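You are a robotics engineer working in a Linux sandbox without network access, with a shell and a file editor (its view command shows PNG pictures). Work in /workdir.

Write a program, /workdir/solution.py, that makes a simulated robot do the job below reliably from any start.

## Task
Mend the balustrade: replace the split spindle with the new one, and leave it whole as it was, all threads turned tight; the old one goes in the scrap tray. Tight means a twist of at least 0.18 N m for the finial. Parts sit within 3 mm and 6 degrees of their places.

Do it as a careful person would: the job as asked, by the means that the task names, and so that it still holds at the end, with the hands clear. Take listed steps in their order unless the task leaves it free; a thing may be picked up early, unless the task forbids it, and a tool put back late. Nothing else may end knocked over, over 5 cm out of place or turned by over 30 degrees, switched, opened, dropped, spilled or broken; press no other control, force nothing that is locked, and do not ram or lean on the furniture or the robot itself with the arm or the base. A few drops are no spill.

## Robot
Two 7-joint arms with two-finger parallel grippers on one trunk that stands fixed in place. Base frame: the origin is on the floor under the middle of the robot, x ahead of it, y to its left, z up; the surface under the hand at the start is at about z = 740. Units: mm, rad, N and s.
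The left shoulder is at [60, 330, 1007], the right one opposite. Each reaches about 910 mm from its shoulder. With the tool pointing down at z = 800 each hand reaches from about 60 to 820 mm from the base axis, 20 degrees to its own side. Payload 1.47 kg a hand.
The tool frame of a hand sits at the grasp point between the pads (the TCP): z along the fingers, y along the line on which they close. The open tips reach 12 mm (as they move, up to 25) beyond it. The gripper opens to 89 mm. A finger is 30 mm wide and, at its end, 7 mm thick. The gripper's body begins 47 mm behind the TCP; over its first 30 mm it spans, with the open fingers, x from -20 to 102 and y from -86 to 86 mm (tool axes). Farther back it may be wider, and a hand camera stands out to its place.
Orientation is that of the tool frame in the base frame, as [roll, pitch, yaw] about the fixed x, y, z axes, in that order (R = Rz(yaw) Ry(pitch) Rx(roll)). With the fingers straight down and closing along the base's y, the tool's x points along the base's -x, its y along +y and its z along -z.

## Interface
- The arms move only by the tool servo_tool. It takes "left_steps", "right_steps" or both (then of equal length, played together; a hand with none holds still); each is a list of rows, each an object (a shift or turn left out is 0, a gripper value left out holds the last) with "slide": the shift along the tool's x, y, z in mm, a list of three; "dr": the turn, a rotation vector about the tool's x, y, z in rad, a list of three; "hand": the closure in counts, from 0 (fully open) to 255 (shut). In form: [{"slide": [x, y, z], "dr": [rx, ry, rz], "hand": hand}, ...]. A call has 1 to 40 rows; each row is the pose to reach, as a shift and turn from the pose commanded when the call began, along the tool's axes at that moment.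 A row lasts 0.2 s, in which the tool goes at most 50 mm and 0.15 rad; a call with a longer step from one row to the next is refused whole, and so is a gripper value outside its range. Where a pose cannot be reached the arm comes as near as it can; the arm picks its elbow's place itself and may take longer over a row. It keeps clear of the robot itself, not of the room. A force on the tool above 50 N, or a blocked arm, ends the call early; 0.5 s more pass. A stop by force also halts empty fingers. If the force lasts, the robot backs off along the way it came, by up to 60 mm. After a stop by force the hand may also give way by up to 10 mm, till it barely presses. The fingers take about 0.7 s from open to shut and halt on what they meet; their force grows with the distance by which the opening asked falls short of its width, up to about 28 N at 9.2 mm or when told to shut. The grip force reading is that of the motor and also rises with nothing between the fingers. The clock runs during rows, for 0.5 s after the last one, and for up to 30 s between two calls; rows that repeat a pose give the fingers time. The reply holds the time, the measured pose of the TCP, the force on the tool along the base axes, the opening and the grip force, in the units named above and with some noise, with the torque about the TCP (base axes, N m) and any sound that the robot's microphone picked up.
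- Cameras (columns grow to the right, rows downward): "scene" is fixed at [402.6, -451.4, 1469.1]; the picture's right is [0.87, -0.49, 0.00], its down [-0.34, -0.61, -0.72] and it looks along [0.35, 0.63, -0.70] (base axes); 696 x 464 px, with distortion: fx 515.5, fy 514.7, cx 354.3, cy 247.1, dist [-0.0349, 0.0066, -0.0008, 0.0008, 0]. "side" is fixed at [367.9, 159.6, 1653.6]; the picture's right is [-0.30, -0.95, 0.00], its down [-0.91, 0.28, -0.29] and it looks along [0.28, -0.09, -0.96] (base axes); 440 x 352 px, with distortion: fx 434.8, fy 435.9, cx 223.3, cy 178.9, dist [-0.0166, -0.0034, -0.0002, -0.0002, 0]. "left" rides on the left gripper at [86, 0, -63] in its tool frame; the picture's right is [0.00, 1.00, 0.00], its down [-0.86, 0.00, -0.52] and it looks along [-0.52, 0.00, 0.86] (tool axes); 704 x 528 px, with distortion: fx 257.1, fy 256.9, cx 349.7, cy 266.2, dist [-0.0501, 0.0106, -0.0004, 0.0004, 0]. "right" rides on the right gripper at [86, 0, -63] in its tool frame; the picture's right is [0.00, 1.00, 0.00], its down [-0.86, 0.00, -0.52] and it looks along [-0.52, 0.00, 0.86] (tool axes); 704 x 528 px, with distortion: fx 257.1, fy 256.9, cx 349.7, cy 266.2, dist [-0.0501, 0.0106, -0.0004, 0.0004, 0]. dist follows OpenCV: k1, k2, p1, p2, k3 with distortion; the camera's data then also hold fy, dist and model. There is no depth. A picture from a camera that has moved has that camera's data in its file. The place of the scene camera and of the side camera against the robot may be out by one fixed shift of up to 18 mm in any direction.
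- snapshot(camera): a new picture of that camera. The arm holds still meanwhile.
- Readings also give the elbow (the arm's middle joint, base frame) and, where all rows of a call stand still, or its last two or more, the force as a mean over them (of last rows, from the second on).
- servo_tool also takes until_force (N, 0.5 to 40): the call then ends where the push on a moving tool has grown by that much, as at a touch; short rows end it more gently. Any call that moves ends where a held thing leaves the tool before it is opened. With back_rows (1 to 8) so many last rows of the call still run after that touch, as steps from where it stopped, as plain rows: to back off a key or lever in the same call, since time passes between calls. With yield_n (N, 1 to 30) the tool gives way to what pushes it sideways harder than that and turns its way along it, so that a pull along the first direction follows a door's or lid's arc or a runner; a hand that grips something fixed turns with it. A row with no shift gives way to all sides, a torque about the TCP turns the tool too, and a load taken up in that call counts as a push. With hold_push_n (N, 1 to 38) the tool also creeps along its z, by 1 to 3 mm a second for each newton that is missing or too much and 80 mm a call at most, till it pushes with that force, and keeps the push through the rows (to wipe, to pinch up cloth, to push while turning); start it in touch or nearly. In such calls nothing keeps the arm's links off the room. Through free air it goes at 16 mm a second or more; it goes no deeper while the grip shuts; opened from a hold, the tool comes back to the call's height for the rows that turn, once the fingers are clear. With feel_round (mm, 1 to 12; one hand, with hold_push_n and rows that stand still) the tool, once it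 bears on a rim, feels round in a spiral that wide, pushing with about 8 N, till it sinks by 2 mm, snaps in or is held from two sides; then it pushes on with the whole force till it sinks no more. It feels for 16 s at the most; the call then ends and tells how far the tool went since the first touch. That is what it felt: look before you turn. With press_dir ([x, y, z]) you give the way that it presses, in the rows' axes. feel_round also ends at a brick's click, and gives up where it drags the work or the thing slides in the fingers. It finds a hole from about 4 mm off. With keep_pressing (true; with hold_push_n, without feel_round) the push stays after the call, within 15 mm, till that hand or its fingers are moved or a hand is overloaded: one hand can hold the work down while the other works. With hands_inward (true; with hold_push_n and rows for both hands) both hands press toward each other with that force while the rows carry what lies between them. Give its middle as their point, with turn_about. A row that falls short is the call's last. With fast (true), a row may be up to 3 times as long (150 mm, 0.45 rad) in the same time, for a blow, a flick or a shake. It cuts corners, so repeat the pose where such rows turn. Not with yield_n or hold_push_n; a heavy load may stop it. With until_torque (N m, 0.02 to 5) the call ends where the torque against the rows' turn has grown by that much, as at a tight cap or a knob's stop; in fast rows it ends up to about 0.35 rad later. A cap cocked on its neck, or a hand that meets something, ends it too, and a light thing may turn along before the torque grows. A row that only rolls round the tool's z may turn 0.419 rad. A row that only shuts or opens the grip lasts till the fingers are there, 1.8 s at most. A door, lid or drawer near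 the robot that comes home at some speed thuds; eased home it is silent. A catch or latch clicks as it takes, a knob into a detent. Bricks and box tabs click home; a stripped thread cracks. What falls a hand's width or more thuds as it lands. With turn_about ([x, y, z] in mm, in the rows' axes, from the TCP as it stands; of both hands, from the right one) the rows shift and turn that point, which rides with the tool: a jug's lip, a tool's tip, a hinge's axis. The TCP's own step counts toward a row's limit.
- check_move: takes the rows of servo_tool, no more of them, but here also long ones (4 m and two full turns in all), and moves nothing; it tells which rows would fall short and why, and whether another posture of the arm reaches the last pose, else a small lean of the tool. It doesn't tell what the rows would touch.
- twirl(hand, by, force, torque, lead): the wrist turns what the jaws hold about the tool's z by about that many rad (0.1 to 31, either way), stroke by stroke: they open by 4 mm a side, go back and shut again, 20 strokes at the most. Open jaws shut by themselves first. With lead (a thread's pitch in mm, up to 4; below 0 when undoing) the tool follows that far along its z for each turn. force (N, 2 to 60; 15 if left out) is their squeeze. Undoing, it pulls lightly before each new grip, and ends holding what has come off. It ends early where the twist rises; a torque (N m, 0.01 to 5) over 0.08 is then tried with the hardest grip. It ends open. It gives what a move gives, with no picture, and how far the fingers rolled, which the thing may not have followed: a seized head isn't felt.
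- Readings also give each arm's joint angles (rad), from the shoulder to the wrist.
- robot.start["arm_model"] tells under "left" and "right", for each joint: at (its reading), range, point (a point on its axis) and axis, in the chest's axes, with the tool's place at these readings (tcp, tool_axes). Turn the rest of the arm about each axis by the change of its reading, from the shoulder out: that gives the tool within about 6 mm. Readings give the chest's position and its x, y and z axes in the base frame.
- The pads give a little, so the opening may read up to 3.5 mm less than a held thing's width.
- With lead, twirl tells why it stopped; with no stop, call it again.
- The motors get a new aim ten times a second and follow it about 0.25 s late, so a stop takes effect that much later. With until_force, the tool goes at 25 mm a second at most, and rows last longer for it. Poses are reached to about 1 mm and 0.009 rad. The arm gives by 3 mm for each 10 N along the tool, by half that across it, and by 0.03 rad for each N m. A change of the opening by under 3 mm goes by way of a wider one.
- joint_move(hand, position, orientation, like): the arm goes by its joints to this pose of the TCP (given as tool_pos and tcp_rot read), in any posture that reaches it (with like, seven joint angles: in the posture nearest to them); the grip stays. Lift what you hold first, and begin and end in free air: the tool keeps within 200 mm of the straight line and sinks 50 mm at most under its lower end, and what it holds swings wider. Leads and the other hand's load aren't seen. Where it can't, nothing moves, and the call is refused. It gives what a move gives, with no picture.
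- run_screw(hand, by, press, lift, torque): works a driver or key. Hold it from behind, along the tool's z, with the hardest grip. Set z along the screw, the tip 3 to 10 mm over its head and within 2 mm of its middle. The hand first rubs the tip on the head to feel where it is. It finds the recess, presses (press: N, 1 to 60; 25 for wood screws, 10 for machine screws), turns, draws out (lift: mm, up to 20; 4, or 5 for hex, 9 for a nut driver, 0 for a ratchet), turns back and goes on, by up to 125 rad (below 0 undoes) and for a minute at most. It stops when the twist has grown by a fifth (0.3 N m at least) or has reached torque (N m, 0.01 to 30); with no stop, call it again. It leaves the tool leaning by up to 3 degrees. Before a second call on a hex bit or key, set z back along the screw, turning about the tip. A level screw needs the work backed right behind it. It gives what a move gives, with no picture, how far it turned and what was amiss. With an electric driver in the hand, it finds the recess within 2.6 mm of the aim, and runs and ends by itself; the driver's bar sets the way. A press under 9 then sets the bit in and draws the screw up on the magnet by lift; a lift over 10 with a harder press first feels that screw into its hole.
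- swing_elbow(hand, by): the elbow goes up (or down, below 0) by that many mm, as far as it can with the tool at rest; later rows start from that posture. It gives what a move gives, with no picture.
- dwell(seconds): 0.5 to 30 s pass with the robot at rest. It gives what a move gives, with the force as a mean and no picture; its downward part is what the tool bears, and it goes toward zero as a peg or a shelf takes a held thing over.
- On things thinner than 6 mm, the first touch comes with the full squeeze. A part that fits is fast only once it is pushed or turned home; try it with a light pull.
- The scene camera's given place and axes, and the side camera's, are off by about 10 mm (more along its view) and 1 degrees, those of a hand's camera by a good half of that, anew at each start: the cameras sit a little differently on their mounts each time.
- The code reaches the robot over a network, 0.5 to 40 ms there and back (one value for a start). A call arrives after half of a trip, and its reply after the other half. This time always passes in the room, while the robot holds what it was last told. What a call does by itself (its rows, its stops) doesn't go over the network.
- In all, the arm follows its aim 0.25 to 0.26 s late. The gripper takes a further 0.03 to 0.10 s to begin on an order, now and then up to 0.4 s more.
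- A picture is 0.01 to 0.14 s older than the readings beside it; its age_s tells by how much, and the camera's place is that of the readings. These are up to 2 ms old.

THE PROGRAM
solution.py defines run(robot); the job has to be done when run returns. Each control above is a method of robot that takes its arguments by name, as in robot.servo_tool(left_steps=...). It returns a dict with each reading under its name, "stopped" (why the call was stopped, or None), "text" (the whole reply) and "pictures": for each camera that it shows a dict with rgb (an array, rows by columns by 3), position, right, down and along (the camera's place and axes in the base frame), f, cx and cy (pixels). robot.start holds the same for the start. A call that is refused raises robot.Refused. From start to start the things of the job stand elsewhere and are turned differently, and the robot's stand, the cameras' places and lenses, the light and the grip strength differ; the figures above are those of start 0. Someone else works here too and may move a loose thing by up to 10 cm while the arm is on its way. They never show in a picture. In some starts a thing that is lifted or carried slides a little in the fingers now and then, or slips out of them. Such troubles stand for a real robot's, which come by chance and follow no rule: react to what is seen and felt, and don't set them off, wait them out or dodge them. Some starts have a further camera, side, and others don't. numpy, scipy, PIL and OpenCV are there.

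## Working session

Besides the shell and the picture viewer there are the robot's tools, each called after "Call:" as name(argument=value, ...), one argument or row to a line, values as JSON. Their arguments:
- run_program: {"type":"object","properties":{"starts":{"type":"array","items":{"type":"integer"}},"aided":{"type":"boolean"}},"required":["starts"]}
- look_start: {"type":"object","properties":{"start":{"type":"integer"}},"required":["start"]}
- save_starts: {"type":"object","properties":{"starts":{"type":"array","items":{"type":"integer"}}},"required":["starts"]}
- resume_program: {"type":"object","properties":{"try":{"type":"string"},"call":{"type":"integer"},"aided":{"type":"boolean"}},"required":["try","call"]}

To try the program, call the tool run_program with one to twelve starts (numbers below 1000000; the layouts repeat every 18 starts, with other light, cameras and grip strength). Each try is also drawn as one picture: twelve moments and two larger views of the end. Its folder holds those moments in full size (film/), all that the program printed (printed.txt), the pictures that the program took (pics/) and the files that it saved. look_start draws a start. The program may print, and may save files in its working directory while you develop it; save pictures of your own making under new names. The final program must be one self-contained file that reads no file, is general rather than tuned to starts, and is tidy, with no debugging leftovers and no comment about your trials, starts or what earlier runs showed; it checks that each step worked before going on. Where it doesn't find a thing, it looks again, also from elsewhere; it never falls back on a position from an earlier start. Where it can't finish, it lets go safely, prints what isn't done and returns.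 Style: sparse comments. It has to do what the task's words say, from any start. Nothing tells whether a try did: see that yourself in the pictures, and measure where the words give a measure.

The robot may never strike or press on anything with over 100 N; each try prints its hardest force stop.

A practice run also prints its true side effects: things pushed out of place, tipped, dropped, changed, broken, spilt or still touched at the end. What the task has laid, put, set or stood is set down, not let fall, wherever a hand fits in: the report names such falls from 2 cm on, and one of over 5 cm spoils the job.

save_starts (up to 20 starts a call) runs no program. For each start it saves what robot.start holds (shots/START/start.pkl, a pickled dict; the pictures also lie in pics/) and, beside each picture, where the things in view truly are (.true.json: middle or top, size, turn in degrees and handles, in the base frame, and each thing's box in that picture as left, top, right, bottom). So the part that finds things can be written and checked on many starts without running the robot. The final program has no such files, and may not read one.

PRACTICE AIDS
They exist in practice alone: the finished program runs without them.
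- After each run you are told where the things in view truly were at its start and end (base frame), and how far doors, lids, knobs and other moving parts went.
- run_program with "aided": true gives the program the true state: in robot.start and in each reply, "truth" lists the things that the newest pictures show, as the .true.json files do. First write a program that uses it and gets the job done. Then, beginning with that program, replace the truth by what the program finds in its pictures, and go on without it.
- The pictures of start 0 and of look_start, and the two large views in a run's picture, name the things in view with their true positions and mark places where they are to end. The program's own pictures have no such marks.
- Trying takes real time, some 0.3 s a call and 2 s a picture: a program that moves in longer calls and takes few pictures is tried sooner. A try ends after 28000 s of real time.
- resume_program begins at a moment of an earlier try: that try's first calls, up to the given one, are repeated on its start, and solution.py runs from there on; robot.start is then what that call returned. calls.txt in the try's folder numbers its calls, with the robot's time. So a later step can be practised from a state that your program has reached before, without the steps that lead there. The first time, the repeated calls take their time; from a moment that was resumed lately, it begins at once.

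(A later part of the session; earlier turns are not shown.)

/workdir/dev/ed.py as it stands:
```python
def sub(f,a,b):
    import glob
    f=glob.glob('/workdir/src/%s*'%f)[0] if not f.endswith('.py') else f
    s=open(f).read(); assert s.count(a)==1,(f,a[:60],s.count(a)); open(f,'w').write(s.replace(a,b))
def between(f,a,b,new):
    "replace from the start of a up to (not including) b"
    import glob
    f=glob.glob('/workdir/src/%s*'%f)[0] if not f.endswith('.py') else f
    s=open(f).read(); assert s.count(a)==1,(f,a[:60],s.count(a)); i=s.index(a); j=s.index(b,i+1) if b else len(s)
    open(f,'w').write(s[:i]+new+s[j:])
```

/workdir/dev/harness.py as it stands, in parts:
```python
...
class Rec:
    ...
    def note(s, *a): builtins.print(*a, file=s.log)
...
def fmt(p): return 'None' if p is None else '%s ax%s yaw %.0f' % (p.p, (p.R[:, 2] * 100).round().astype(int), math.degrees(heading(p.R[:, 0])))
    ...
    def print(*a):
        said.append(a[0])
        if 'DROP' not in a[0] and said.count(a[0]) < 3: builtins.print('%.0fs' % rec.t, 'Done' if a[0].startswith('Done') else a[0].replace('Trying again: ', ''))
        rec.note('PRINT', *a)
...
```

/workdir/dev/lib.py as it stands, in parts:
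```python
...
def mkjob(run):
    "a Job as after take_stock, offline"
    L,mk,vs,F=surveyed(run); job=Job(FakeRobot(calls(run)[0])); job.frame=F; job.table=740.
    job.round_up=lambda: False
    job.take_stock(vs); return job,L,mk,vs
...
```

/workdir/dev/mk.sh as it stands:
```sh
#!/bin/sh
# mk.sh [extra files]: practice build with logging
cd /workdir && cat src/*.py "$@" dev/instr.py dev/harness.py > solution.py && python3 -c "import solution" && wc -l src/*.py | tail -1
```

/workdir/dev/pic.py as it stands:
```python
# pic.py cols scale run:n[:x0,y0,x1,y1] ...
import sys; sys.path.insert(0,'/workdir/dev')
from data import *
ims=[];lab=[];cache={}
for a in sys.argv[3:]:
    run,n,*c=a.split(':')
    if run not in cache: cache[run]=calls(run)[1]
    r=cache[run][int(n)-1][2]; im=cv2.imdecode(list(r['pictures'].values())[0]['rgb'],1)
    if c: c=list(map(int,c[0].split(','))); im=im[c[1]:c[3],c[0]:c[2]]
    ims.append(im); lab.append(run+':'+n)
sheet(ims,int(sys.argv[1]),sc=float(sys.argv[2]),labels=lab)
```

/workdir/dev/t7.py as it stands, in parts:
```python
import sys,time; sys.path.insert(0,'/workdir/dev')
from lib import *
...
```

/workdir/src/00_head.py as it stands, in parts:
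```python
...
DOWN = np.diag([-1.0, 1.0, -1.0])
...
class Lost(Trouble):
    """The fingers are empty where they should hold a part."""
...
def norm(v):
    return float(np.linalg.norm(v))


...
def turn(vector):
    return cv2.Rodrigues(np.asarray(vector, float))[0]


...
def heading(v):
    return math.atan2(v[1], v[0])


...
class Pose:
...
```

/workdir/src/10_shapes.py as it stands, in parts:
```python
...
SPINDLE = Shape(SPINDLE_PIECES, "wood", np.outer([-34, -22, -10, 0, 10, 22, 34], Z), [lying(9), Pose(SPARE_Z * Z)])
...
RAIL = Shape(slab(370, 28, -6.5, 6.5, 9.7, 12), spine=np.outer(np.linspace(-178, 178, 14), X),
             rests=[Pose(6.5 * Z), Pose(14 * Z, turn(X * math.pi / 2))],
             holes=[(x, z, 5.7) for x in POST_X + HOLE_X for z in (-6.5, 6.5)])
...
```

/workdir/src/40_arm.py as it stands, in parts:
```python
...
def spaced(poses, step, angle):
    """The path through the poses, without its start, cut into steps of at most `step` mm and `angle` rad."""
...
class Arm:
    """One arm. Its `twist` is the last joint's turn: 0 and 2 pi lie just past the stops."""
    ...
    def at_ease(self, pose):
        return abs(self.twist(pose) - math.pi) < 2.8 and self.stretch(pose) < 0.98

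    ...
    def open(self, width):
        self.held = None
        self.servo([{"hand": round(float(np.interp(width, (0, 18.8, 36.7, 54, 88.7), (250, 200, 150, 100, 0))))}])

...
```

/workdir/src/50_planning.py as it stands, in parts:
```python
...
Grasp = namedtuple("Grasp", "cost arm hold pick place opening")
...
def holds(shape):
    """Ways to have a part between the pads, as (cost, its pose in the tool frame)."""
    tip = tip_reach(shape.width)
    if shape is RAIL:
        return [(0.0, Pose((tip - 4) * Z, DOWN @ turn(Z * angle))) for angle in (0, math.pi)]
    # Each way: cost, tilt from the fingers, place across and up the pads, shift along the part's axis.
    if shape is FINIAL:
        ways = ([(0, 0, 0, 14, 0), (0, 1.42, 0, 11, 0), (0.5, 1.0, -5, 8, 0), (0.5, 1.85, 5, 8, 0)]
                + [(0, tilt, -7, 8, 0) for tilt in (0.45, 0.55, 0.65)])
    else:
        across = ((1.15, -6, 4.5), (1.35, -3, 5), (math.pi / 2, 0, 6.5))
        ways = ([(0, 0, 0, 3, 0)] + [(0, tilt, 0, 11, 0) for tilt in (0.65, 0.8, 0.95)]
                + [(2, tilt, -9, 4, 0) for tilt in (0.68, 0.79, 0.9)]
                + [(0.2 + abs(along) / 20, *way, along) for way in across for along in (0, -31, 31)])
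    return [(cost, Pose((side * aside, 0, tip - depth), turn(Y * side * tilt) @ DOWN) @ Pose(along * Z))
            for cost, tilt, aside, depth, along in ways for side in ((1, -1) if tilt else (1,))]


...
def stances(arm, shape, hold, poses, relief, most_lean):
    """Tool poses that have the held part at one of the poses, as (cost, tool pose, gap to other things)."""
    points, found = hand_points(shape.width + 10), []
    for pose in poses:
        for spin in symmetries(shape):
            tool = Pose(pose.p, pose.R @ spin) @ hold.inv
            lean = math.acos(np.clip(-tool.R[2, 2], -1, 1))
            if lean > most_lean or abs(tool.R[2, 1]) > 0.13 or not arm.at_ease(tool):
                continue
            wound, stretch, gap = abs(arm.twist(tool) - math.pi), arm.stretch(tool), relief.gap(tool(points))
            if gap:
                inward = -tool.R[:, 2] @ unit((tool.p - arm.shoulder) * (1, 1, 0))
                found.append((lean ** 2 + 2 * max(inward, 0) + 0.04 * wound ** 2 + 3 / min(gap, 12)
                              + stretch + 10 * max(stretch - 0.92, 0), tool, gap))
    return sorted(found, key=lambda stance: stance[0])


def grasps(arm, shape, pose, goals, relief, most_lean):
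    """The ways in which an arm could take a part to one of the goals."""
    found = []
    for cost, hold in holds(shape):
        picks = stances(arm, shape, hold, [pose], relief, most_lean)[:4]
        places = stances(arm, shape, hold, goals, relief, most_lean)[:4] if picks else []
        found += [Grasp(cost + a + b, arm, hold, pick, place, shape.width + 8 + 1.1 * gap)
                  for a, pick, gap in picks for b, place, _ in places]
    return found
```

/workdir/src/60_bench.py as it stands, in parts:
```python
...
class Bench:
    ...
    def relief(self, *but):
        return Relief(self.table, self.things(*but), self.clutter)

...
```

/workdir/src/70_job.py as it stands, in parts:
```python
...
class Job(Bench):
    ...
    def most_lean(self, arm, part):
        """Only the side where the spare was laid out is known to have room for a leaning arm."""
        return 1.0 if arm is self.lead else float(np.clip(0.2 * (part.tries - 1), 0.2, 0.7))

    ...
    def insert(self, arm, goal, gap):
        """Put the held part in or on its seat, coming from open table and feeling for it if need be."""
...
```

View /workdir/v/a.png

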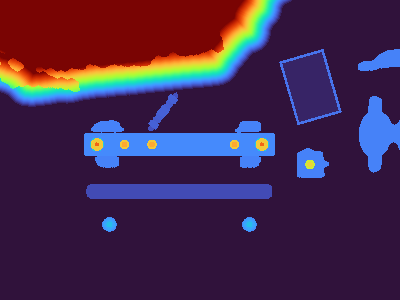

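```bash
cd /workdir; cat > /tmp/e.py <<'EOF'
import sys; sys.path.insert(0,'/workdir/dev')
from ed import *
sub('50', """        return [(0.0, Pose((tip - 4) * Z, DOWN @ turn(Z * angle))) for angle in (0, math.pi)]
""", """        return [(abs(along) / 25 + (4 - depth) / 2, Pose((along, 0, tip - depth), DOWN @ turn(Z * angle)))
                for angle in (0, math.pi) for along in (0, -28, 28, -55, 55) for depth in (4, 1)]
""")
sub('50', """            if lean > most_lean or abs(tool.R[2, 1]) > 0.13 or not arm.at_ease(tool):
""", """            if lean > most_lean or abs(tool.R[2, 1]) > (0.6 if shape is RAIL else 0.13) or not arm.at_ease(tool):
""")
between('50', "        picks = stances(arm, shape, hold, [pose]", "    return found\n\n\n", """        picks = stances(arm, shape, hold, [pose], relief, most_lean)[:6]
        places = stances(arm, shape, hold, goals, relief, most_lean)[:6] if picks else []
        found += [Grasp(cost + a + b + 0.15 * norm(pick.R - place.R), arm, hold, pick, place, shape.width + 8 + 1.1 * gap)
                  for a, pick, gap in picks for b, place, _ in places]
""")
EOF
python3 /tmp/e.py; sed -n '/^def grasps/,$p' src/50_planning.py; grep -h -A3 "STEP replace new spindle" runs/018_*/log.txt | grep GRASP | sed -E 's/ +/ /g'
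cat > /tmp/t.py <<'EOF'
import sys; sys.path.insert(0,'/workdir/dev')
from lib import *
for run in ('018_start20','018_start28','018_start29','018_start57'):
    job,L,mk,vs=mkjob(run)
    job.rail.pose=Pose((480,90,746.5),turn(Z*math.pi/2))
    for f,y in zip(job.finials,(-50,230)): f.pose=Pose((420,y,760))
    seat=job.split.pose; job.split.known=False
    sp=job.spindles[-1]
    o=sorted([g for arm in job.arms for g in grasps(arm,SPINDLE,sp.pose,[seat],job.relief(sp),job.most_lean(arm,sp))],key=lambda g:g.cost)
    print([(round(g.cost,2),round(math.degrees(heading(g.pick.R[:,0]))),round(math.degrees(heading(g.place.R[:,0])))) for g in o[:4]])
EOF
python3 /tmp/t.py
```

```text
def grasps(arm, shape, pose, goals, relief, most_lean):
    """The ways in which an arm could take a part to one of the goals."""
    found = []
    for cost, hold in holds(shape):
        picks = stances(arm, shape, hold, [pose], relief, most_lean)[:6]
        places = stances(arm, shape, hold, goals, relief, most_lean)[:6] if picks else []
        found += [Grasp(cost + a + b + 0.15 * norm(pick.R - place.R), arm, hold, pick, place, shape.width + 8 + 1.1 * gap)
                  for a, pick, gap in picks for b, place, _ in places]
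    return found


GRASP right hold [ 0. 0. 22.] pick [ 569.8 -172.1 815.2] ax[ 0 0 -100] yaw 15 tw 3.2 place [609.9 35.4 827.2] ax[ 0 0 -100] yaw 45 tw 2.9 open 59 (0.4s)
GRASP right hold [ 0. 0. 22.] pick [ 570.2 -171.5 815.3] ax[ 0 0 -100] yaw 15 tw 3.2 place [610. 35.3 827.3] ax[ 0 0 -100] yaw 45 tw 2.9 open 59 (0.4s)
GRASP right hold [ 0. 0. 22.] pick [ 570. -171.8 815.5] ax[ 0 0 -100] yaw 15 tw 3.2 place [609.9 34.9 827.5] ax[ 0 0 -100] yaw 45 tw 2.9 open 59 (0.5s)
GRASP right hold [ 0. 0. 14.] pick [ 611.8 -124.1 804.4] ax[ 58 16 -80] yaw 15 tw 3.3 place [651.5 85. 816.4] ax[ 61 0 -80] yaw -0 tw 3.9 open 59 (0.4s)
GRASP right hold [ 0. 0. 22.] pick [ 570.1 -171.7 815.1] ax[ 0 0 -100] yaw 15 tw 3.2 place [610. 35.4 827.1] ax[ 0 0 -100] yaw 60 tw 2.7 open 59 (0.4s)
GRASP right hold [ 0. 0. 22.] pick [ 570.1 -171.5 815.3] ax[ 0 0 -100] yaw 15 tw 3.2 place [610. 35.2 827.3] ax[ 0 0 -100] yaw 45 tw 2.9 open 59 (0.4s)
GRASP right hold [ 0. 0. 22.] pick [ 570. -171.6 815.4] ax[ 0 0 -100] yaw 15 tw 3.2 place [609.9 35. 827.4] ax[ 0 0 -100] yaw 45 tw 2.9 open 59 (0.4s)
GRASP right hold [ 0. 0. 22.] pick [ 570.1 -171.7 815.3] ax[ 0 0 -100] yaw 15 tw 3.2 place [609.9 35.3 827.3] ax[ 0 0 -100] yaw 45 tw 2.9 open 59 (0.4s)
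GRASP right hold [ 0. 0. 22.] pick [ 569.8 -171.6 815.2] ax[ 0 0 -100] yaw 15 tw 3.2 place [609.9 35.1 827.2] ax[ 0 0 -100] yaw 45 tw 2.9 open 59 (0.4s)
[(np.float64(2.13), 45, 45), (np.float64(2.13), 0, 0), (np.float64(2.18), 30, 45), (np.float64(2.19), 15, 0)]
[(3.06, 0, 0), (3.09, 15, 0), (3.15, 30, 0), (3.16, -15, 0)]
[(np.float64(2.13), 45, 45), (np.float64(2.17), 30, 45), (np.float64(2.19), 45, 60), (np.float64(2.23), 15, 45)]
[(np.float64(2.6), -45, -45), (np.float64(2.61), 0, 0), (np.float64(2.62), -60, -60), (np.float64(2.65), -75, -75)]
```

```bash
cd /workdir; cat > /tmp/e.py <<'EOF'
import sys; sys.path.insert(0,'/workdir/dev')
from ed import *
sub('50', """        found += [Grasp(cost + a + b + 0.15 * norm(pick.R - place.R), arm, hold, pick, place, shape.width + 8 + 1.1 * gap)
                  for a, pick, gap in picks for b, place, _ in places]
""", """        for (a, pick, gap), (b, place, _) in itertools.product(picks, places):
            effort = cost + a + b + 0.2 * norm(pick.R - place.R)
            found.append(Grasp(effort, arm, hold, pick, place, shape.width + 8 + 1.1 * gap))
""")
EOF
python3 /tmp/e.py
cat > dev/m2.py <<'EOF'

def meddle(rec, wrap_):
    rng = np.random.default_rng(int(abs(rec.start['left_tool_pos'][0] * 1000 + rec.start['right_tool_pos'][1] * 10)) + SEED)
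    real, st = Arm.follow, dict(part=None, left=0, n=0)
    def follow(arm, poses, step=30, **o):
        part = arm.held
        if part is not st['part']:
            st.update(part=part, left=rng.uniform(15, 330) if part and st['n'] < MOST and rng.random() < CHANCE[part.name.split()[-1]] else 1e9)
        if part:
            path = [arm.pose] + spaced([arm.pose] + list(poses), min(step, 10), 0.145)
            d = np.cumsum([norm(b.p - a.p) for a, b in zip(path, path[1:])])
            if d[-1] > st['left']:
                k = int(np.searchsorted(d, st['left'])); st['left'] = 1e9
                if not real(arm, path[1:k + 2], step, **o): return False
                st['n'] += 1; rec.note('DROP', part.name, fmt(arm.pose @ arm.hold))
                arm.open(arm.opening + 14)
                raise Lost('DROP ' + part.name)
            st['left'] -= d[-1]
        return real(arm, poses, step, **o)
    Arm.follow = follow
SEED, CHANCE, MOST = 0, dict(finial=0.35, rail=0.55, spindle=0.55), 4
EOF
sh dev/mk.sh dev/m2.py
```

```text
 1540 total
```

Call:
run_program(
  starts=[41,42,43,44,45,46,47,48,49,55,75,50],
  aided=true,
)

```text
start 41: the program ran to its end; ended at 776 s after 475 calls; force stops 0; side effects: none; picture: runs/019_start41/film.png
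truly, at the start (base frame, mm): spindle middle [610.0, 200.0, 805.0], turned -90.0 degrees; spindle middle [610.0, 145.0, 805.0], turned -90.0 degrees; spindle middle [610.0, 90.0, 805.0], turned -90.0 degrees; spindle middle [570.0, -172.0, 793.0], turned -90.0 degrees; spindle middle [610.0, -20.0, 805.0], turned -90.0 degrees; top rail middle [610.0, 90.0, 848.0], turned -90.0 degrees; finial middle [610.0, 255.0, 875.0], turned -90.0 degrees; finial middle [610.0, -75.0, 875.0], turned -90.0 degrees; split spindle middle [610.0, 35.0, 805.0], turned -90.0 degrees; scrap tray top [676.0, -176.0, 744.0], turned -89.0 degrees
truly, at the end (base frame, mm): spindle middle [610.0, 200.0, 805.0], turned -90.0 degrees; spindle middle [610.0, 145.0, 805.0], turned -90.0 degrees; spindle middle [610.0, 90.0, 805.0], turned -90.0 degrees; spindle middle [610.0, 35.0, 805.0], turned -94.0 degrees; spindle middle [610.0, -20.0, 805.0], turned -90.0 degrees; top rail middle [610.0, 89.0, 848.0], turned -90.0 degrees; finial middle [610.0, 255.0, 875.0], turned -100.0 degrees; finial middle [610.0, -75.0, 875.0], turned -92.0 degrees; split spindle middle [676.0, -174.0, 753.0], turned -88.0 degrees; scrap tray top [676.0, -176.0, 744.0], turned -89.0 degrees; copper cup pull middle [630.0, -290.0, 752.0], turned 0.0 degrees; copper cup pull middle [630.0, -365.0, 752.0], turned 0.0 degrees; scrap tray middle [676.0, -176.0, 751.0], turned -89.0 degrees
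776s Done

start 42: the program ran to its end; ended at 779 s after 457 calls; force stops 0; side effects: none; picture: runs/019_start42/film.png
truly, at the start (base frame, mm): spindle middle [610.0, 200.0, 805.0], turned -90.0 degrees; spindle middle [610.0, 145.0, 805.0], turned -90.0 degrees; spindle middle [610.0, 90.0, 805.0], turned -90.0 degrees; spindle middle [570.0, -172.0, 793.0], turned -90.0 degrees; spindle middle [610.0, -20.0, 805.0], turned -90.0 degrees; top rail middle [610.0, 90.0, 848.0], turned -90.0 degrees; finial middle [610.0, 255.0, 875.0], turned -90.0 degrees; finial middle [610.0, -75.0, 875.0], turned -90.0 degrees; split spindle middle [610.0, 35.0, 805.0], turned -90.0 degrees; scrap tray top [726.0, -173.0, 744.0], turned -74.0 degrees
truly, at the end (base frame, mm): spindle middle [610.0, 200.0, 805.0], turned -90.0 degrees; spindle middle [610.0, 145.0, 805.0], turned -90.0 degrees; spindle middle [610.0, 90.0, 805.0], turned -90.0 degrees; spindle middle [610.0, 35.0, 805.0], turned -92.0 degrees; spindle middle [610.0, -20.0, 805.0], turned -90.0 degrees; top rail middle [610.0, 91.0, 848.0], turned -90.0 degrees; finial middle [610.0, 255.0, 875.0], turned -99.0 degrees; finial middle [610.0, -75.0, 875.0], turned -89.0 degrees; split spindle middle [724.0, -172.0, 753.0], turned 92.0 degrees; scrap tray top [726.0, -173.0, 744.0], turned -74.0 degrees; copper cup pull middle [630.0, -290.0, 752.0], turned 0.0 degrees; copper cup pull middle [630.0, -365.0, 752.0], turned 0.0 degrees; scrap tray middle [726.0, -173.0, 751.0], turned -74.0 degrees
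316s the rail left the fingers.
779s Done

start 43: the program ran to its end; ended at 1549 s after 1309 calls; force stops 0; side effects: none; picture: runs/019_start43/film.png
truly, at the start (base frame, mm): spindle middle [610.0, 200.0, 805.0], turned -90.0 degrees; spindle middle [610.0, 145.0, 805.0], turned -90.0 degrees; spindle middle [610.0, 90.0, 805.0], turned -90.0 degrees; spindle middle [570.0, -172.0, 793.0], turned -90.0 degrees; spindle middle [610.0, -20.0, 805.0], turned -90.0 degrees; top rail middle [610.0, 90.0, 848.0], turned -90.0 degrees; finial middle [610.0, 255.0, 875.0], turned -90.0 degrees; finial middle [610.0, -75.0, 875.0], turned -90.0 degrees; split spindle middle [610.0, 35.0, 805.0], turned -90.0 degrees; scrap tray top [721.0, -73.0, 744.0], turned -9.0 degrees; copper cup pull middle [630.0, -290.0, 752.0], turned 0.0 degrees; copper cup pull middle [630.0, -365.0, 752.0], turned 0.0 degrees; scrap tray middle [721.0, -73.0, 751.0], turned -9.0 degrees
truly, at the end (base frame, mm): spindle middle [610.0, 200.0, 805.0], turned -90.0 degrees; spindle middle [610.0, 145.0, 805.0], turned -90.0 degrees; spindle middle [610.0, 35.0, 805.0], turned -90.0 degrees; spindle middle [610.0, -20.0, 805.0], turned -90.0 degrees; top rail middle [610.0, 89.0, 848.0], turned -90.0 degrees; finial middle [390.0, 20.0, 753.0], turned 134.0 degrees; finial middle [470.0, -50.0, 760.0], turned -62.0 degrees; split spindle middle [722.0, -75.0, 753.0], turned 173.0 degrees; scrap tray top [721.0, -73.0, 744.0], turned -9.0 degrees; copper cup pull middle [630.0, -290.0, 752.0], turned 0.0 degrees; copper cup pull middle [630.0, -365.0, 752.0], turned 0.0 degrees
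1549s Stopped: too many steps failed. Not done: both finials on and tightened.

start 44: the program ran to its end; ended at 830 s after 476 calls; force stops 0; side effects: none; picture: runs/019_start44/film.png
truly, at the start (base frame, mm): spindle middle [610.0, 200.0, 805.0], turned -90.0 degrees; spindle middle [610.0, 145.0, 805.0], turned -90.0 degrees; spindle middle [610.0, 90.0, 805.0], turned -90.0 degrees; spindle middle [570.0, -172.0, 793.0], turned -90.0 degrees; spindle middle [610.0, -20.0, 805.0], turned -90.0 degrees; top rail middle [610.0, 90.0, 848.0], turned -90.0 degrees; finial middle [610.0, 255.0, 875.0], turned -90.0 degrees; finial middle [610.0, -75.0, 875.0], turned -90.0 degrees; split spindle middle [610.0, 35.0, 805.0], turned -90.0 degrees; scrap tray top [721.0, -22.0, 744.0], turned -2.0 degrees; copper cup pull middle [630.0, -290.0, 752.0], turned 0.0 degrees
truly, at the end (base frame, mm): spindle middle [610.0, 200.0, 805.0], turned -90.0 degrees; spindle middle [610.0, 145.0, 805.0], turned -90.0 degrees; spindle middle [610.0, 90.0, 805.0], turned -90.0 degrees; spindle middle [610.0, 35.0, 805.0], turned 17.0 degrees; spindle middle [610.0, -20.0, 805.0], turned -90.0 degrees; top rail middle [610.0, 90.0, 848.0], turned -90.0 degrees; finial middle [610.0, 255.0, 875.0], turned -32.0 degrees; finial middle [610.0, -75.0, 875.0], turned -88.0 degrees; split spindle middle [721.0, -23.0, 753.0], turned 25.0 degrees; scrap tray top [721.0, -22.0, 744.0], turned -2.0 degrees; copper cup pull middle [630.0, -290.0, 752.0], turned 0.0 degrees; copper cup pull middle [630.0, -365.0, 752.0], turned 0.0 degrees
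830s Done

start 45: the program ran to its end; ended at 1044 s after 600 calls; force stops 0; side effects: none; picture: runs/019_start45/film.png
truly, at the start (base frame, mm): spindle middle [610.0, 200.0, 805.0], turned -90.0 degrees; spindle middle [610.0, 145.0, 805.0], turned -90.0 degrees; spindle middle [610.0, 90.0, 805.0], turned -90.0 degrees; spindle middle [570.0, -172.0, 793.0], turned -90.0 degrees; spindle middle [610.0, -20.0, 805.0], turned -90.0 degrees; top rail middle [610.0, 90.0, 848.0], turned -90.0 degrees; finial middle [610.0, 255.0, 875.0], turned -90.0 degrees; finial middle [610.0, -75.0, 875.0], turned -90.0 degrees; split spindle middle [610.0, 35.0, 805.0], turned -90.0 degrees; scrap tray top [420.0, -14.0, 744.0], turned 29.0 degrees; scrap tray middle [420.0, -14.0, 751.0], turned 29.0 degrees
truly, at the end (base frame, mm): spindle middle [610.0, 200.0, 805.0], turned -90.0 degrees; spindle middle [610.0, 145.0, 805.0], turned -90.0 degrees; spindle middle [610.0, 90.0, 805.0], turned -90.0 degrees; spindle middle [610.0, 35.0, 805.0], turned -76.0 degrees; spindle middle [610.0, -20.0, 805.0], turned -90.0 degrees; top rail middle [610.0, 91.0, 848.0], turned -90.0 degrees; finial middle [610.0, 255.0, 875.0], turned -99.0 degrees; finial middle [610.0, -75.0, 875.0], turned 104.0 degrees; split spindle middle [417.0, -19.0, 753.0], turned -120.0 degrees; scrap tray top [420.0, -14.0, 744.0], turned 29.0 degrees; copper cup pull middle [630.0, -290.0, 752.0], turned 0.0 degrees; scrap tray middle [420.0, -14.0, 751.0], turned 29.0 degrees; copper cup pull middle [630.0, -365.0, 752.0], turned 0.0 degrees
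351s the split spindle could not be laid in the tray.
422s the split spindle could not be laid in the tray.
1044s Done

start 46: the program ran to its end; ended at 713 s after 425 calls; force stops 0; side effects: none; picture: runs/019_start46/film.png
truly, at the start (base frame, mm): spindle middle [660.0, 250.0, 805.0], turned -90.0 degrees; spindle middle [660.0, 195.0, 805.0], turned -90.0 degrees; spindle middle [660.0, 140.0, 805.0], turned -90.0 degrees; spindle middle [620.0, -122.0, 793.0], turned -90.0 degrees; spindle middle [660.0, 30.0, 805.0], turned -90.0 degrees; top rail middle [660.0, 140.0, 848.0], turned -90.0 degrees; finial middle [660.0, 305.0, 875.0], turned -90.0 degrees; finial middle [660.0, -25.0, 875.0], turned -90.0 degrees; split spindle middle [660.0, 85.0, 805.0], turned -90.0 degrees; scrap tray top [749.0, -119.0, 744.0], turned -86.0 degrees
truly, at the end (base frame, mm): spindle middle [600.0, 252.0, 760.0], turned -84.0 degrees; spindle middle [660.0, 195.0, 805.0], turned -90.0 degrees; spindle middle [660.0, 140.0, 805.0], turned -90.0 degrees; spindle middle [659.0, 85.0, 805.0], turned -86.0 degrees; spindle middle [660.0, 30.0, 805.0], turned -90.0 degrees; top rail middle [659.0, 140.0, 848.0], turned -90.0 degrees; finial middle [660.0, 305.0, 875.0], turned -95.0 degrees; finial middle [660.0, -25.0, 875.0], turned -87.0 degrees; split spindle middle [750.0, -120.0, 753.0], turned 122.0 degrees; scrap tray top [749.0, -119.0, 744.0], turned -86.0 degrees; copper cup pull middle [680.0, -240.0, 752.0], turned 0.0 degrees; copper cup pull middle [680.0, -315.0, 752.0], turned 0.0 degrees
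713s Done

start 47: the program ran to its end; ended at 712 s after 416 calls; force stops 0; side effects: none; picture: runs/019_start47/film.png
truly, at the start (base frame, mm): spindle middle [610.0, 200.0, 805.0], turned -90.0 degrees; spindle middle [610.0, 145.0, 805.0], turned -90.0 degrees; spindle middle [610.0, 90.0, 805.0], turned -90.0 degrees; spindle middle [570.0, -172.0, 793.0], turned -90.0 degrees; spindle middle [610.0, -20.0, 805.0], turned -90.0 degrees; top rail middle [610.0, 90.0, 848.0], turned -90.0 degrees; finial middle [610.0, 255.0, 875.0], turned -90.0 degrees; finial middle [610.0, -75.0, 875.0], turned -90.0 degrees; split spindle middle [610.0, 35.0, 805.0], turned -90.0 degrees; scrap tray top [479.0, 50.0, 744.0], turned -135.0 degrees; scrap tray middle [479.0, 50.0, 751.0], turned -135.0 degrees; leaflet middle [767.0, -28.0, 873.0], turned -86.0 degrees
truly, at the end (base frame, mm): spindle middle [610.0, 200.0, 805.0], turned -90.0 degrees; spindle middle [610.0, 145.0, 805.0], turned -90.0 degrees; spindle middle [610.0, 90.0, 805.0], turned -90.0 degrees; spindle middle [610.0, 35.0, 805.0], turned -61.0 degrees; spindle middle [610.0, -20.0, 805.0], turned -90.0 degrees; top rail middle [610.0, 90.0, 848.0], turned -90.0 degrees; finial middle [610.0, 255.0, 875.0], turned -97.0 degrees; finial middle [610.0, -75.0, 875.0], turned -86.0 degrees; split spindle middle [479.0, 50.0, 753.0], turned -135.0 degrees; scrap tray top [479.0, 50.0, 744.0], turned -135.0 degrees; scrap tray middle [479.0, 50.0, 751.0], turned -135.0 degrees; copper cup pull middle [630.0, -290.0, 752.0], turned 0.0 degrees; copper cup pull middle [630.0, -365.0, 752.0], turned 0.0 degrees
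712s Done

start 48: the program ran to its end; ended at 812 s after 499 calls; force stops 0; side effects: none; picture: runs/019_start48/film.png
truly, at the start (base frame, mm): spindle middle [610.0, 200.0, 805.0], turned -90.0 degrees; spindle middle [610.0, 145.0, 805.0], turned -90.0 degrees; spindle middle [610.0, 90.0, 805.0], turned -90.0 degrees; spindle middle [570.0, -172.0, 793.0], turned -90.0 degrees; spindle middle [610.0, -20.0, 805.0], turned -90.0 degrees; top rail middle [610.0, 90.0, 848.0], turned -90.0 degrees; finial middle [610.0, 255.0, 875.0], turned -90.0 degrees; finial middle [610.0, -75.0, 875.0], turned -90.0 degrees; split spindle middle [610.0, 35.0, 805.0], turned -90.0 degrees; scrap tray top [763.0, -85.0, 744.0], turned -91.0 degrees
truly, at the end (base frame, mm): spindle middle [610.0, 200.0, 805.0], turned -90.0 degrees; spindle middle [610.0, 145.0, 805.0], turned -90.0 degrees; spindle middle [610.0, 90.0, 805.0], turned -90.0 degrees; spindle middle [610.0, 35.0, 805.0], turned -90.0 degrees; spindle middle [610.0, -20.0, 805.0], turned -90.0 degrees; top rail middle [609.0, 90.0, 848.0], turned -90.0 degrees; finial middle [610.0, 255.0, 875.0], turned 81.0 degrees; finial middle [610.0, -75.0, 875.0], turned -83.0 degrees; split spindle middle [762.0, -81.0, 753.0], turned -62.0 degrees; scrap tray top [763.0, -85.0, 744.0], turned -91.0 degrees; copper cup pull middle [630.0, -290.0, 752.0], turned 0.0 degrees; copper cup pull middle [630.0, -365.0, 752.0], turned 0.0 degrees
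295s the rail left the fingers.
812s Done

start 49: the program ran to its end; ended at 736 s after 434 calls; force stops 0; side effects: none; picture: runs/019_start49/film.png
truly, at the start (base frame, mm): spindle middle [610.0, 200.0, 805.0], turned -90.0 degrees; spindle middle [610.0, 145.0, 805.0], turned -90.0 degrees; spindle middle [610.0, 90.0, 805.0], turned -90.0 degrees; spindle middle [570.0, -172.0, 793.0], turned -90.0 degrees; spindle middle [610.0, -20.0, 805.0], turned -90.0 degrees; top rail middle [610.0, 90.0, 848.0], turned -90.0 degrees; finial middle [610.0, 255.0, 875.0], turned -90.0 degrees; finial middle [610.0, -75.0, 875.0], turned -90.0 degrees; split spindle middle [610.0, 35.0, 805.0], turned -90.0 degrees; scrap tray top [758.0, -107.0, 744.0], turned -100.0 degrees
truly, at the end (base frame, mm): spindle middle [610.0, 200.0, 805.0], turned -90.0 degrees; spindle middle [610.0, 145.0, 805.0], turned -90.0 degrees; spindle middle [610.0, 90.0, 805.0], turned -90.0 degrees; spindle middle [610.0, 35.0, 805.0], turned -90.0 degrees; spindle middle [610.0, -20.0, 805.0], turned -90.0 degrees; top rail middle [610.0, 90.0, 848.0], turned -90.0 degrees; finial middle [610.0, 255.0, 875.0], turned -99.0 degrees; finial middle [610.0, -75.0, 875.0], turned -88.0 degrees; split spindle middle [754.0, -104.0, 753.0], turned 108.0 degrees; scrap tray top [758.0, -107.0, 744.0], turned -100.0 degrees; copper cup pull middle [630.0, -290.0, 752.0], turned 0.0 degrees; copper cup pull middle [630.0, -365.0, 752.0], turned 0.0 degrees
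410s the fingers met something above the rail.
422s the fingers met something above the rail.
736s Done

start 55: the program ran to its end; ended at 978 s after 540 calls; force stops 0; side effects: gal spindle4 on the floor; picture: runs/019_start55/film.png
truly, at the start (base frame, mm): spindle middle [660.0, 200.0, 805.0], turned -90.0 degrees; spindle middle [660.0, 145.0, 805.0], turned -90.0 degrees; spindle middle [660.0, 90.0, 805.0], turned -90.0 degrees; spindle middle [620.0, -172.0, 793.0], turned -90.0 degrees; spindle middle [660.0, -20.0, 805.0], turned -90.0 degrees; top rail middle [660.0, 90.0, 848.0], turned -90.0 degrees; finial middle [660.0, 255.0, 875.0], turned -90.0 degrees; finial middle [660.0, -75.0, 875.0], turned -90.0 degrees; split spindle middle [660.0, 35.0, 805.0], turned -90.0 degrees; scrap tray top [828.0, -165.0, 744.0], turned -153.0 degrees
truly, at the end (base frame, mm): spindle middle [660.0, 200.0, 805.0], turned -90.0 degrees; spindle middle [660.0, 145.0, 805.0], turned -90.0 degrees; spindle middle [660.0, 90.0, 805.0], turned -90.0 degrees; spindle middle [660.0, 35.0, 805.0], turned -91.0 degrees; spindle middle [188.0, 237.0, 9.0], turned 164.0 degrees; top rail middle [540.0, 211.0, 746.0], turned -90.0 degrees; finial middle [437.0, 20.0, 754.0], turned -51.0 degrees; finial middle [516.0, -51.0, 760.0], turned -70.0 degrees; split spindle middle [832.0, -162.0, 753.0], turned -125.0 degrees; scrap tray top [828.0, -165.0, 744.0], turned -153.0 degrees; copper cup pull middle [680.0, -290.0, 752.0], turned 0.0 degrees; copper cup pull middle [680.0, -365.0, 752.0], turned 0.0 degrees
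174s the left arm was held up on its way.
434s the split spindle could not be laid in the tray.
700s the spindle was not found.
850s the spindle was not found.
978s Stopped: the spindle could not be found. Not done: five sound spindles in place; rail on; both finials on and tightened.

start 75: the program ran to its end; ended at 1566 s after 1305 calls; force stops 0; side effects: none; picture: runs/019_start75/film.png
truly, at the start (base frame, mm): spindle middle [660.0, 300.0, 805.0], turned -90.0 degrees; spindle middle [660.0, 245.0, 805.0], turned -90.0 degrees; spindle middle [660.0, 190.0, 805.0], turned -90.0 degrees; spindle middle [620.0, -72.0, 793.0], turned -90.0 degrees; spindle middle [660.0, 80.0, 805.0], turned -90.0 degrees; top rail middle [660.0, 190.0, 848.0], turned -90.0 degrees; finial middle [660.0, 355.0, 875.0], turned -90.0 degrees; finial middle [660.0, 25.0, 875.0], turned -90.0 degrees; split spindle middle [660.0, 135.0, 805.0], turned -90.0 degrees; scrap tray top [790.0, -69.0, 744.0], turned -30.0 degrees; copper cup pull middle [680.0, -190.0, 752.0], turned 0.0 degrees
truly, at the end (base frame, mm): spindle middle [660.0, 300.0, 805.0], turned -90.0 degrees; spindle middle [660.0, 245.0, 805.0], turned -90.0 degrees; spindle middle [660.0, 190.0, 805.0], turned -90.0 degrees; spindle middle [660.0, 135.0, 805.0], turned 170.0 degrees; spindle middle [564.0, -59.0, 749.0], turned 129.0 degrees; top rail middle [659.0, 244.0, 849.0], turned -90.0 degrees; finial middle [429.0, -21.0, 754.0], turned 130.0 degrees; finial middle [521.0, 50.0, 760.0], turned -75.0 degrees; split spindle middle [787.0, -66.0, 753.0], turned 122.0 degrees; scrap tray top [790.0, -69.0, 744.0], turned -30.0 degrees; copper cup pull middle [680.0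, -265.0, 752.0], turned 0.0 degrees; copper cup pull middle [680.0, -190.0, 752.0], turned 0.0 degrees
465s the rail left the fingers.
1566s Stopped: too many steps failed. Not done: both finials on and tightened.

start 50: the program ran to its end; ended at 757 s after 458 calls; force stops 0; side effects: none; picture: runs/019_start50/film.png
truly, at the start (base frame, mm): spindle middle [610.0, 200.0, 805.0], turned -90.0 degrees; spindle middle [610.0, 145.0, 805.0], turned -90.0 degrees; spindle middle [610.0, 90.0, 805.0], turned -90.0 degrees; spindle middle [570.0, -172.0, 793.0], turned -90.0 degrees; spindle middle [610.0, -20.0, 805.0], turned -90.0 degrees; top rail middle [610.0, 90.0, 848.0], turned -90.0 degrees; finial middle [610.0, 255.0, 875.0], turned -90.0 degrees; finial middle [610.0, -75.0, 875.0], turned -90.0 degrees; split spindle middle [610.0, 35.0, 805.0], turned -90.0 degrees; scrap tray top [407.0, 58.0, 744.0], turned 14.0 degrees; scrap tray middle [407.0, 58.0, 751.0], turned 14.0 degrees; copper cup pull middle [630.0, -290.0, 752.0], turned 0.0 degrees
truly, at the end (base frame, mm): spindle middle [610.0, 200.0, 805.0], turned -90.0 degrees; spindle middle [610.0, 145.0, 805.0], turned -90.0 degrees; spindle middle [610.0, 90.0, 805.0], turned -90.0 degrees; spindle middle [610.0, 36.0, 805.0], turned -24.0 degrees; spindle middle [610.0, -20.0, 805.0], turned -90.0 degrees; top rail middle [610.0, 90.0, 848.0], turned -90.0 degrees; finial middle [610.0, 255.0, 875.0], turned -98.0 degrees; finial middle [610.0, -75.0, 875.0], turned -86.0 degrees; split spindle middle [410.0, 57.0, 753.0], turned -151.0 degrees; scrap tray top [407.0, 58.0, 744.0], turned 14.0 degrees; scrap tray middle [407.0, 58.0, 751.0], turned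 14.0 degrees; copper cup pull middle [630.0, -290.0, 752.0], turned 0.0 degrees; copper cup pull middle [630.0, -365.0, 752.0], turned 0.0 degrees; leaflet middle [793.0, 227.0, 873.0], turned -104.0 degrees
757s Done
```

```bash
cd /workdir; for s in 41 42 43 44 45 46 47 48 49 55 75 50; do echo "== $s: $(grep -E "^DROP|PRINT.*left the" runs/019_start$s/log.txt | sed -E 's/ ax.*//; s/\.[0-9]?//g; s/ +/ /g; s/DROP //; s/PRINT Trying again: the/NAT/; s/ left the fingers//' | tr '\n' ';')"; done; for s in 46 43 75; do echo == $s;  grep -E "STEP|DROP|PRINT|SEARCH.* 1\.[0-9]|TRACK" runs/019_start$s/log.txt | grep -v "PRINT.*DROP" | sed -n '/STEP park rail/,$p' | sed -E 's/ +/ /g; s/ \([0-9.]+s\)//' | cut -c1-140 | head -32; done
```

```text
== 41: split spindle [531 35 817];split spindle [465 34 778];new spindle [521 26 809];new spindle [530 26 818];
== 42: rail [609 91 895];NAT rail;rail [497 90 826];split spindle [530 35 817];split spindle [485 -9 827 ];
== 43: rail [575 89 894];finial [553 245 893];finial [355 248 778];finial [390 19 759];
== 44: finial [533 240 857];rail [563 125 879];split spindle [553 -27 867];new spindle [534 -24 823 ];
== 45: finial [599 -83 908];rail [609 90 867];rail [482 153 888];split spindle [484 35 825];
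== 46: rail [643 139 895];
== 47: split spindle [500 35 816];
== 48: finial [537 242 867];NAT rail;split spindle [611 36 840];split spindle [559 32 817];split spindle [565 57 853];
== 49: rail [407 89 793];rail [530 90 860 ];
== 55: finial [633 250 907];split spindle [567 6 810 ];split spindle [570 -44 856];split spindle [640 -5 896];
== 75: rail [564 190 842];new spindle [571 135 822];new spindle [566 90 810];NAT rail;finial [430 -19 775];
== 50: rail [511 87 841];new spindle [539 -42 825];new spindle [502 36 798];
== 46
STEP park rail
DROP rail [643.6 139.5 895.6] ax[ 0 0 100] yaw 90
STEP find rail
SEARCH rail 0.00 [547.6 -36.5 747.1] ax[ 0 0 100] yaw 92 [95, 95] ERR [ 4.6 -164.5 1.1] true yaw -88.0 tilt 0
SEARCH rail 1.78 [542.6 128.5 747.1] ax[ 0 0 100] yaw 92 [92, 92] ERR [-0.4 0.5 1.1] true yaw -88.0 tilt 0
STEP scrap split spindle
TRACK scrap tray OK [ 748.7 -119.9 740.6] ax[ 0 0 100] yaw -176 [95] ERR [-0.3 -0.9 -3.4] true yaw -86.0 tilt None
STEP find split spindle
TRACK split spindle OK [ 748.9 -119.9 753.6] ax[-85 -53 0] yaw -148 [94] ERR [-1.1 0.1 0.6] true yaw 122.0 tilt 90
STEP find scrap tray
TRACK scrap tray OK [ 748.4 -119.7 740.6] ax[ 0 0 100] yaw -176 [91] ERR [-0.6 -0.7 -3.4] true yaw -86.0 tilt None
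STEP replace new spindle
TRACK new spindle OK [ 619.6 -121.3 793.6] ax[ 0 0 100] yaw 0 [92] ERR [-0.4 0.7 0.6] true yaw -90.0 tilt 0
STEP find new spindle
TRACK new spindle unsure [660. 85.4 805.6] ax[ 0 0 100] yaw 90 [] ERR [-0. 0.4 0.6] true yaw -86.0 tilt 0
TRACK new spindle OK [659.8 85.4 805.8] ax[ 0 0 100] yaw 90 [98] ERR [-0.2 0.4 0.8] true yaw -86.0 tilt 0
STEP replace rail
TRACK rail OK [542.7 128.7 747.1] ax[ 0 0 100] yaw 92 [95] ERR [-0.3 0.7 1.1] true yaw -88.0 tilt 0
STEP find rail
TRACK rail unsure [660. 140.4 849.1] ax[ 0 0 100] yaw 90 [] ERR [1. 0.4 1.1] true yaw -90.0 tilt 0
TRACK rail OK [659.8 140.4 846.7] ax[ 0 0 100] yaw 90 [99] ERR [ 0.8 0.4 -1.3] true yaw -90.0 tilt 0
STEP replace finial
TRACK finial gone [520.7 249.8 760.6] ax[ 0 0 100] yaw 170 [91, 91, 93, 54] ERR [ 9.7 -0.2 0.6] true yaw -77.0 tilt 0
STEP find finial
SEARCH finial 1.84 [511.3 250.1 760.6] ax[ 0 0 100] yaw 0 [93, 92] ERR [0.3 0.1 0.6] true yaw -77.0 tilt 0
TRACK finial OK [511.2 250.1 760.6] ax[ 0 0 100] yaw 0 [88, 88, 88, 50] ERR [0.2 0.1 0.6] true yaw -77.0 tilt 0
STEP tighten finial
STEP find finial
TRACK finial unsure [659.9 305.4 875.6] ax[ 0 0 100] yaw 90 [] ERR [-0.1 0.4 0.6] true yaw -95.0 tilt 0
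TRACK finial OK [659.7 305.4 875.7] ax[ 0 0 100] yaw 90 [89, 89] ERR [-0.3 0.4 0.7] true yaw -95.0 tilt 0
STEP replace finial
TRACK finial OK [519. -0.3 760.6] ax[ 0 0 100] yaw -144 [86, 86, 87, 52] ERR [ 0. -0.3 0.6] true yaw -62.0 tilt 0
== 43
STEP park rail
STEP find rail
TRACK rail OK [370. 89.8 746.8] ax[ 0 0 100] yaw 90 [77] ERR [-0. -0.2 0.8] true yaw -90.0 tilt 0
STEP scrap split spindle
TRACK scrap tray OK [721.3 -72.6 740.3] ax[ 0 0 100] yaw 81 [71] ERR [ 0.3 0.4 -3.7] true yaw -9.0 tilt None
STEP find split spindle
TRACK split spindle OK [721.4 -74.7 753.3] ax[-13 -99 0] yaw -97 [67] ERR [-0.6 0.3 0.3] true yaw 173.0 tilt 90
STEP find scrap tray
TRACK scrap tray OK [721.3 -73.7 740.3] ax[ 0 0 100] yaw 81 [65] ERR [ 0.3 -0.7 -3.7] true yaw -9.0 tilt None
STEP replace new spindle
TRACK new spindle OK [ 570. -171.9 793.3] ax[ 0 0 100] yaw 0 [96] ERR [-0. 0.1 0.3] true yaw -90.0 tilt 0
STEP find new spindle
TRACK new spindle OK [609.9 35.1 805.9] ax[ 1 -1 100] yaw 90 [99] ERR [-0.1 0.1 0.9] true yaw -90.0 tilt 0
STEP replace rail
TRACK rail OK [370.1 89.8 746.8] ax[ 0 0 100] yaw 90 [75] ERR [ 0.1 -0.2 0.8] true yaw -90.0 tilt 0
DROP rail [575. 89.3 894.5] ax[ 0 -1 100] yaw 91
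STEP find rail
SEARCH rail 1.84 [513.7 90. 746.8] ax[ 0 0 100] yaw 97 [94, 92] ERR [-0.3 0. 0.8] true yaw -83.0 tilt 180
STEP find finial
SEARCH finial 1.84 [441.2 227.1 760.3] ax[ 0 0 100] yaw 0 [94, 94] ERR [0.2 0.1 0.3] true yaw -62.0 tilt 0
STEP replace rail
TRACK rail OK [513.1 90.4 746.8] ax[ 0 0 100] yaw 97 [94] ERR [-0.9 0.4 0.8] true yaw -83.0 tilt 180
STEP find rail
TRACK rail unsure [609.8 90.2 848.8] ax[ 0 0 100] yaw 90 [] ERR [-0.2 1.2 0.8] true yaw -90.0 tilt 180
TRACK rail OK [609.8 89.9 848.7] ax[ 0 1 100] yaw 90 [97] ERR [-0.2 0.9 0.7] true yaw -90.0 tilt 180
STEP replace finial
TRACK finial OK [440.8 227.2 760.3] ax[ 0 0 100] yaw 0 [90, 90, 89, 62] ERR [-0.2 0.2 0.3] true yaw -62.0 tilt 0
DROP finial [553.7 245.4 893.8] ax[ 0 0 100] yaw 165
STEP find finial
SEARCH finial 0.00 [367.1 250.2 754. ] ax[-99 -6 15] yaw -176 [99, 99] ERR [ 1.1 0.2 -0. ] true yaw -88.0 tilt 90
SEARCH finial 1.88 [366.2 250. 753.6] ax[-100 -4 2] yaw -178 [96, 96] ERR [ 0.2 0. -0.4] true yaw -88.0 tilt 90
STEP replace finial
== 75
STEP park rail
DROP rail [564. 190.5 842.7] ax[ 0 0 100] yaw 92
STEP find rail
SEARCH rail 1.74 [576. 193.8 746.9] ax[ 0 0 100] yaw 90 [89, 86] ERR [-0. 0.8 0.9] true yaw -90.0 tilt 0
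STEP find finial
SEARCH finial 1.87 [489.4 226.8 753.8] ax[-88 48 0] yaw 151 [97, 97] ERR [ 0.4 0.8 -0.2] true yaw 62.0 tilt 90
STEP scrap split spindle
TRACK scrap tray OK [789.2 -69.4 740.4] ax[ 0 0 100] yaw 60 [90] ERR [-0.8 -0.4 -3.6] true yaw -30.0 tilt None
STEP find split spindle
TRACK split spindle OK [786.3 -66.3 753.4] ax[-85 -53 0] yaw -148 [94] ERR [-0.7 -0.3 0.4] true yaw 122.0 tilt 90
STEP find scrap tray
TRACK scrap tray OK [789.2 -69.3 740.4] ax[ 0 0 100] yaw 60 [98] ERR [-0.8 -0.3 -3.6] true yaw -30.0 tilt None
STEP replace new spindle
TRACK new spindle OK [620.1 -71.5 793.4] ax[ 0 0 100] yaw 0 [94] ERR [0.1 0.5 0.4] true yaw -90.0 tilt 0
DROP new spindle [571.2 135.4 822.3] ax[ 0 0 100] yaw 135
STEP find new spindle
SEARCH new spindle 0.00 [607.2 145.8 749.4] ax[-62 79 0] yaw 128 [89, 87] ERR [ 0.2 1.8 -6.6] true yaw -96.0 tilt 101
SEARCH new spindle 1.83 [607.3 144.2 756.8] ax[-63 75 18] yaw 130 [89, 61] ERR [0.3 0.2 0.8] true yaw -96.0 tilt 101
STEP replace new spindle
STEP park new spindle
TRACK new spindle OK [607. 144.1 756.8] ax[-63 75 18] yaw 130 [93] ERR [0. 0.1 0.8] true yaw -96.0 tilt 101
DROP new spindle [566.2 90.4 810.3] ax[62 79 -1] yaw 65
STEP find new spindle
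SEARCH new spindle 1.83 [516.5 137.7 749.4] ax[38 92 0] yaw 68 [97, 96] ERR [-0.5 -0.3 0.4] true yaw -22.0 tilt 90
STEP replace new spindle
TRACK new spindle OK [516.6 137. 749.4] ax[38 92 0] yaw 67 [100] ERR [-0.4 -1. 0.4] true yaw -22.0 tilt 90
STEP find new spindle
TRACK new spindle OK [659.7 135. 805.7] ax[ 0 0 100] yaw 90 [99] ERR [-0.3 0. 0.7] true yaw 170.0 tilt 0
STEP replace rail
TRACK rail OK [576.1 193.7 746.9] ax[ 0 0 100] yaw 89 [96] ERR [0.1 0.7 0.9] true yaw -90.0 tilt 0
PRINT Trying again: the rail left the fingers.
STEP find rail
```

```bash
cd /workdir; grep -B1 "TRACK rail" runs/019_start43/log.txt | grep snapshot | head -5; grep -B1 "TRACK rail" runs/019_start46/log.txt | grep snapshot | head -3
```

```text
#173 snapshot l look<look<find<let_go 
#222 snapshot l look<look<fetch<replace 
#243 snapshot l look<look<fetch<replace 
#258 snapshot l look<look<find<let_go 
#260 snapshot l look<look<find<let_go 
#233 snapshot l look<look<fetch<replace 
#245 snapshot l look<look<find<let_go 
#247 snapshot l look<look<find<let_go 
```

```bash
cd /workdir; python3 dev/pic.py 3 2.0 019_start43:222:250,0,450,400 019_start43:243:250,0,450,400 019_start46:233:250,0,450,400
```

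```text
(no output)
```

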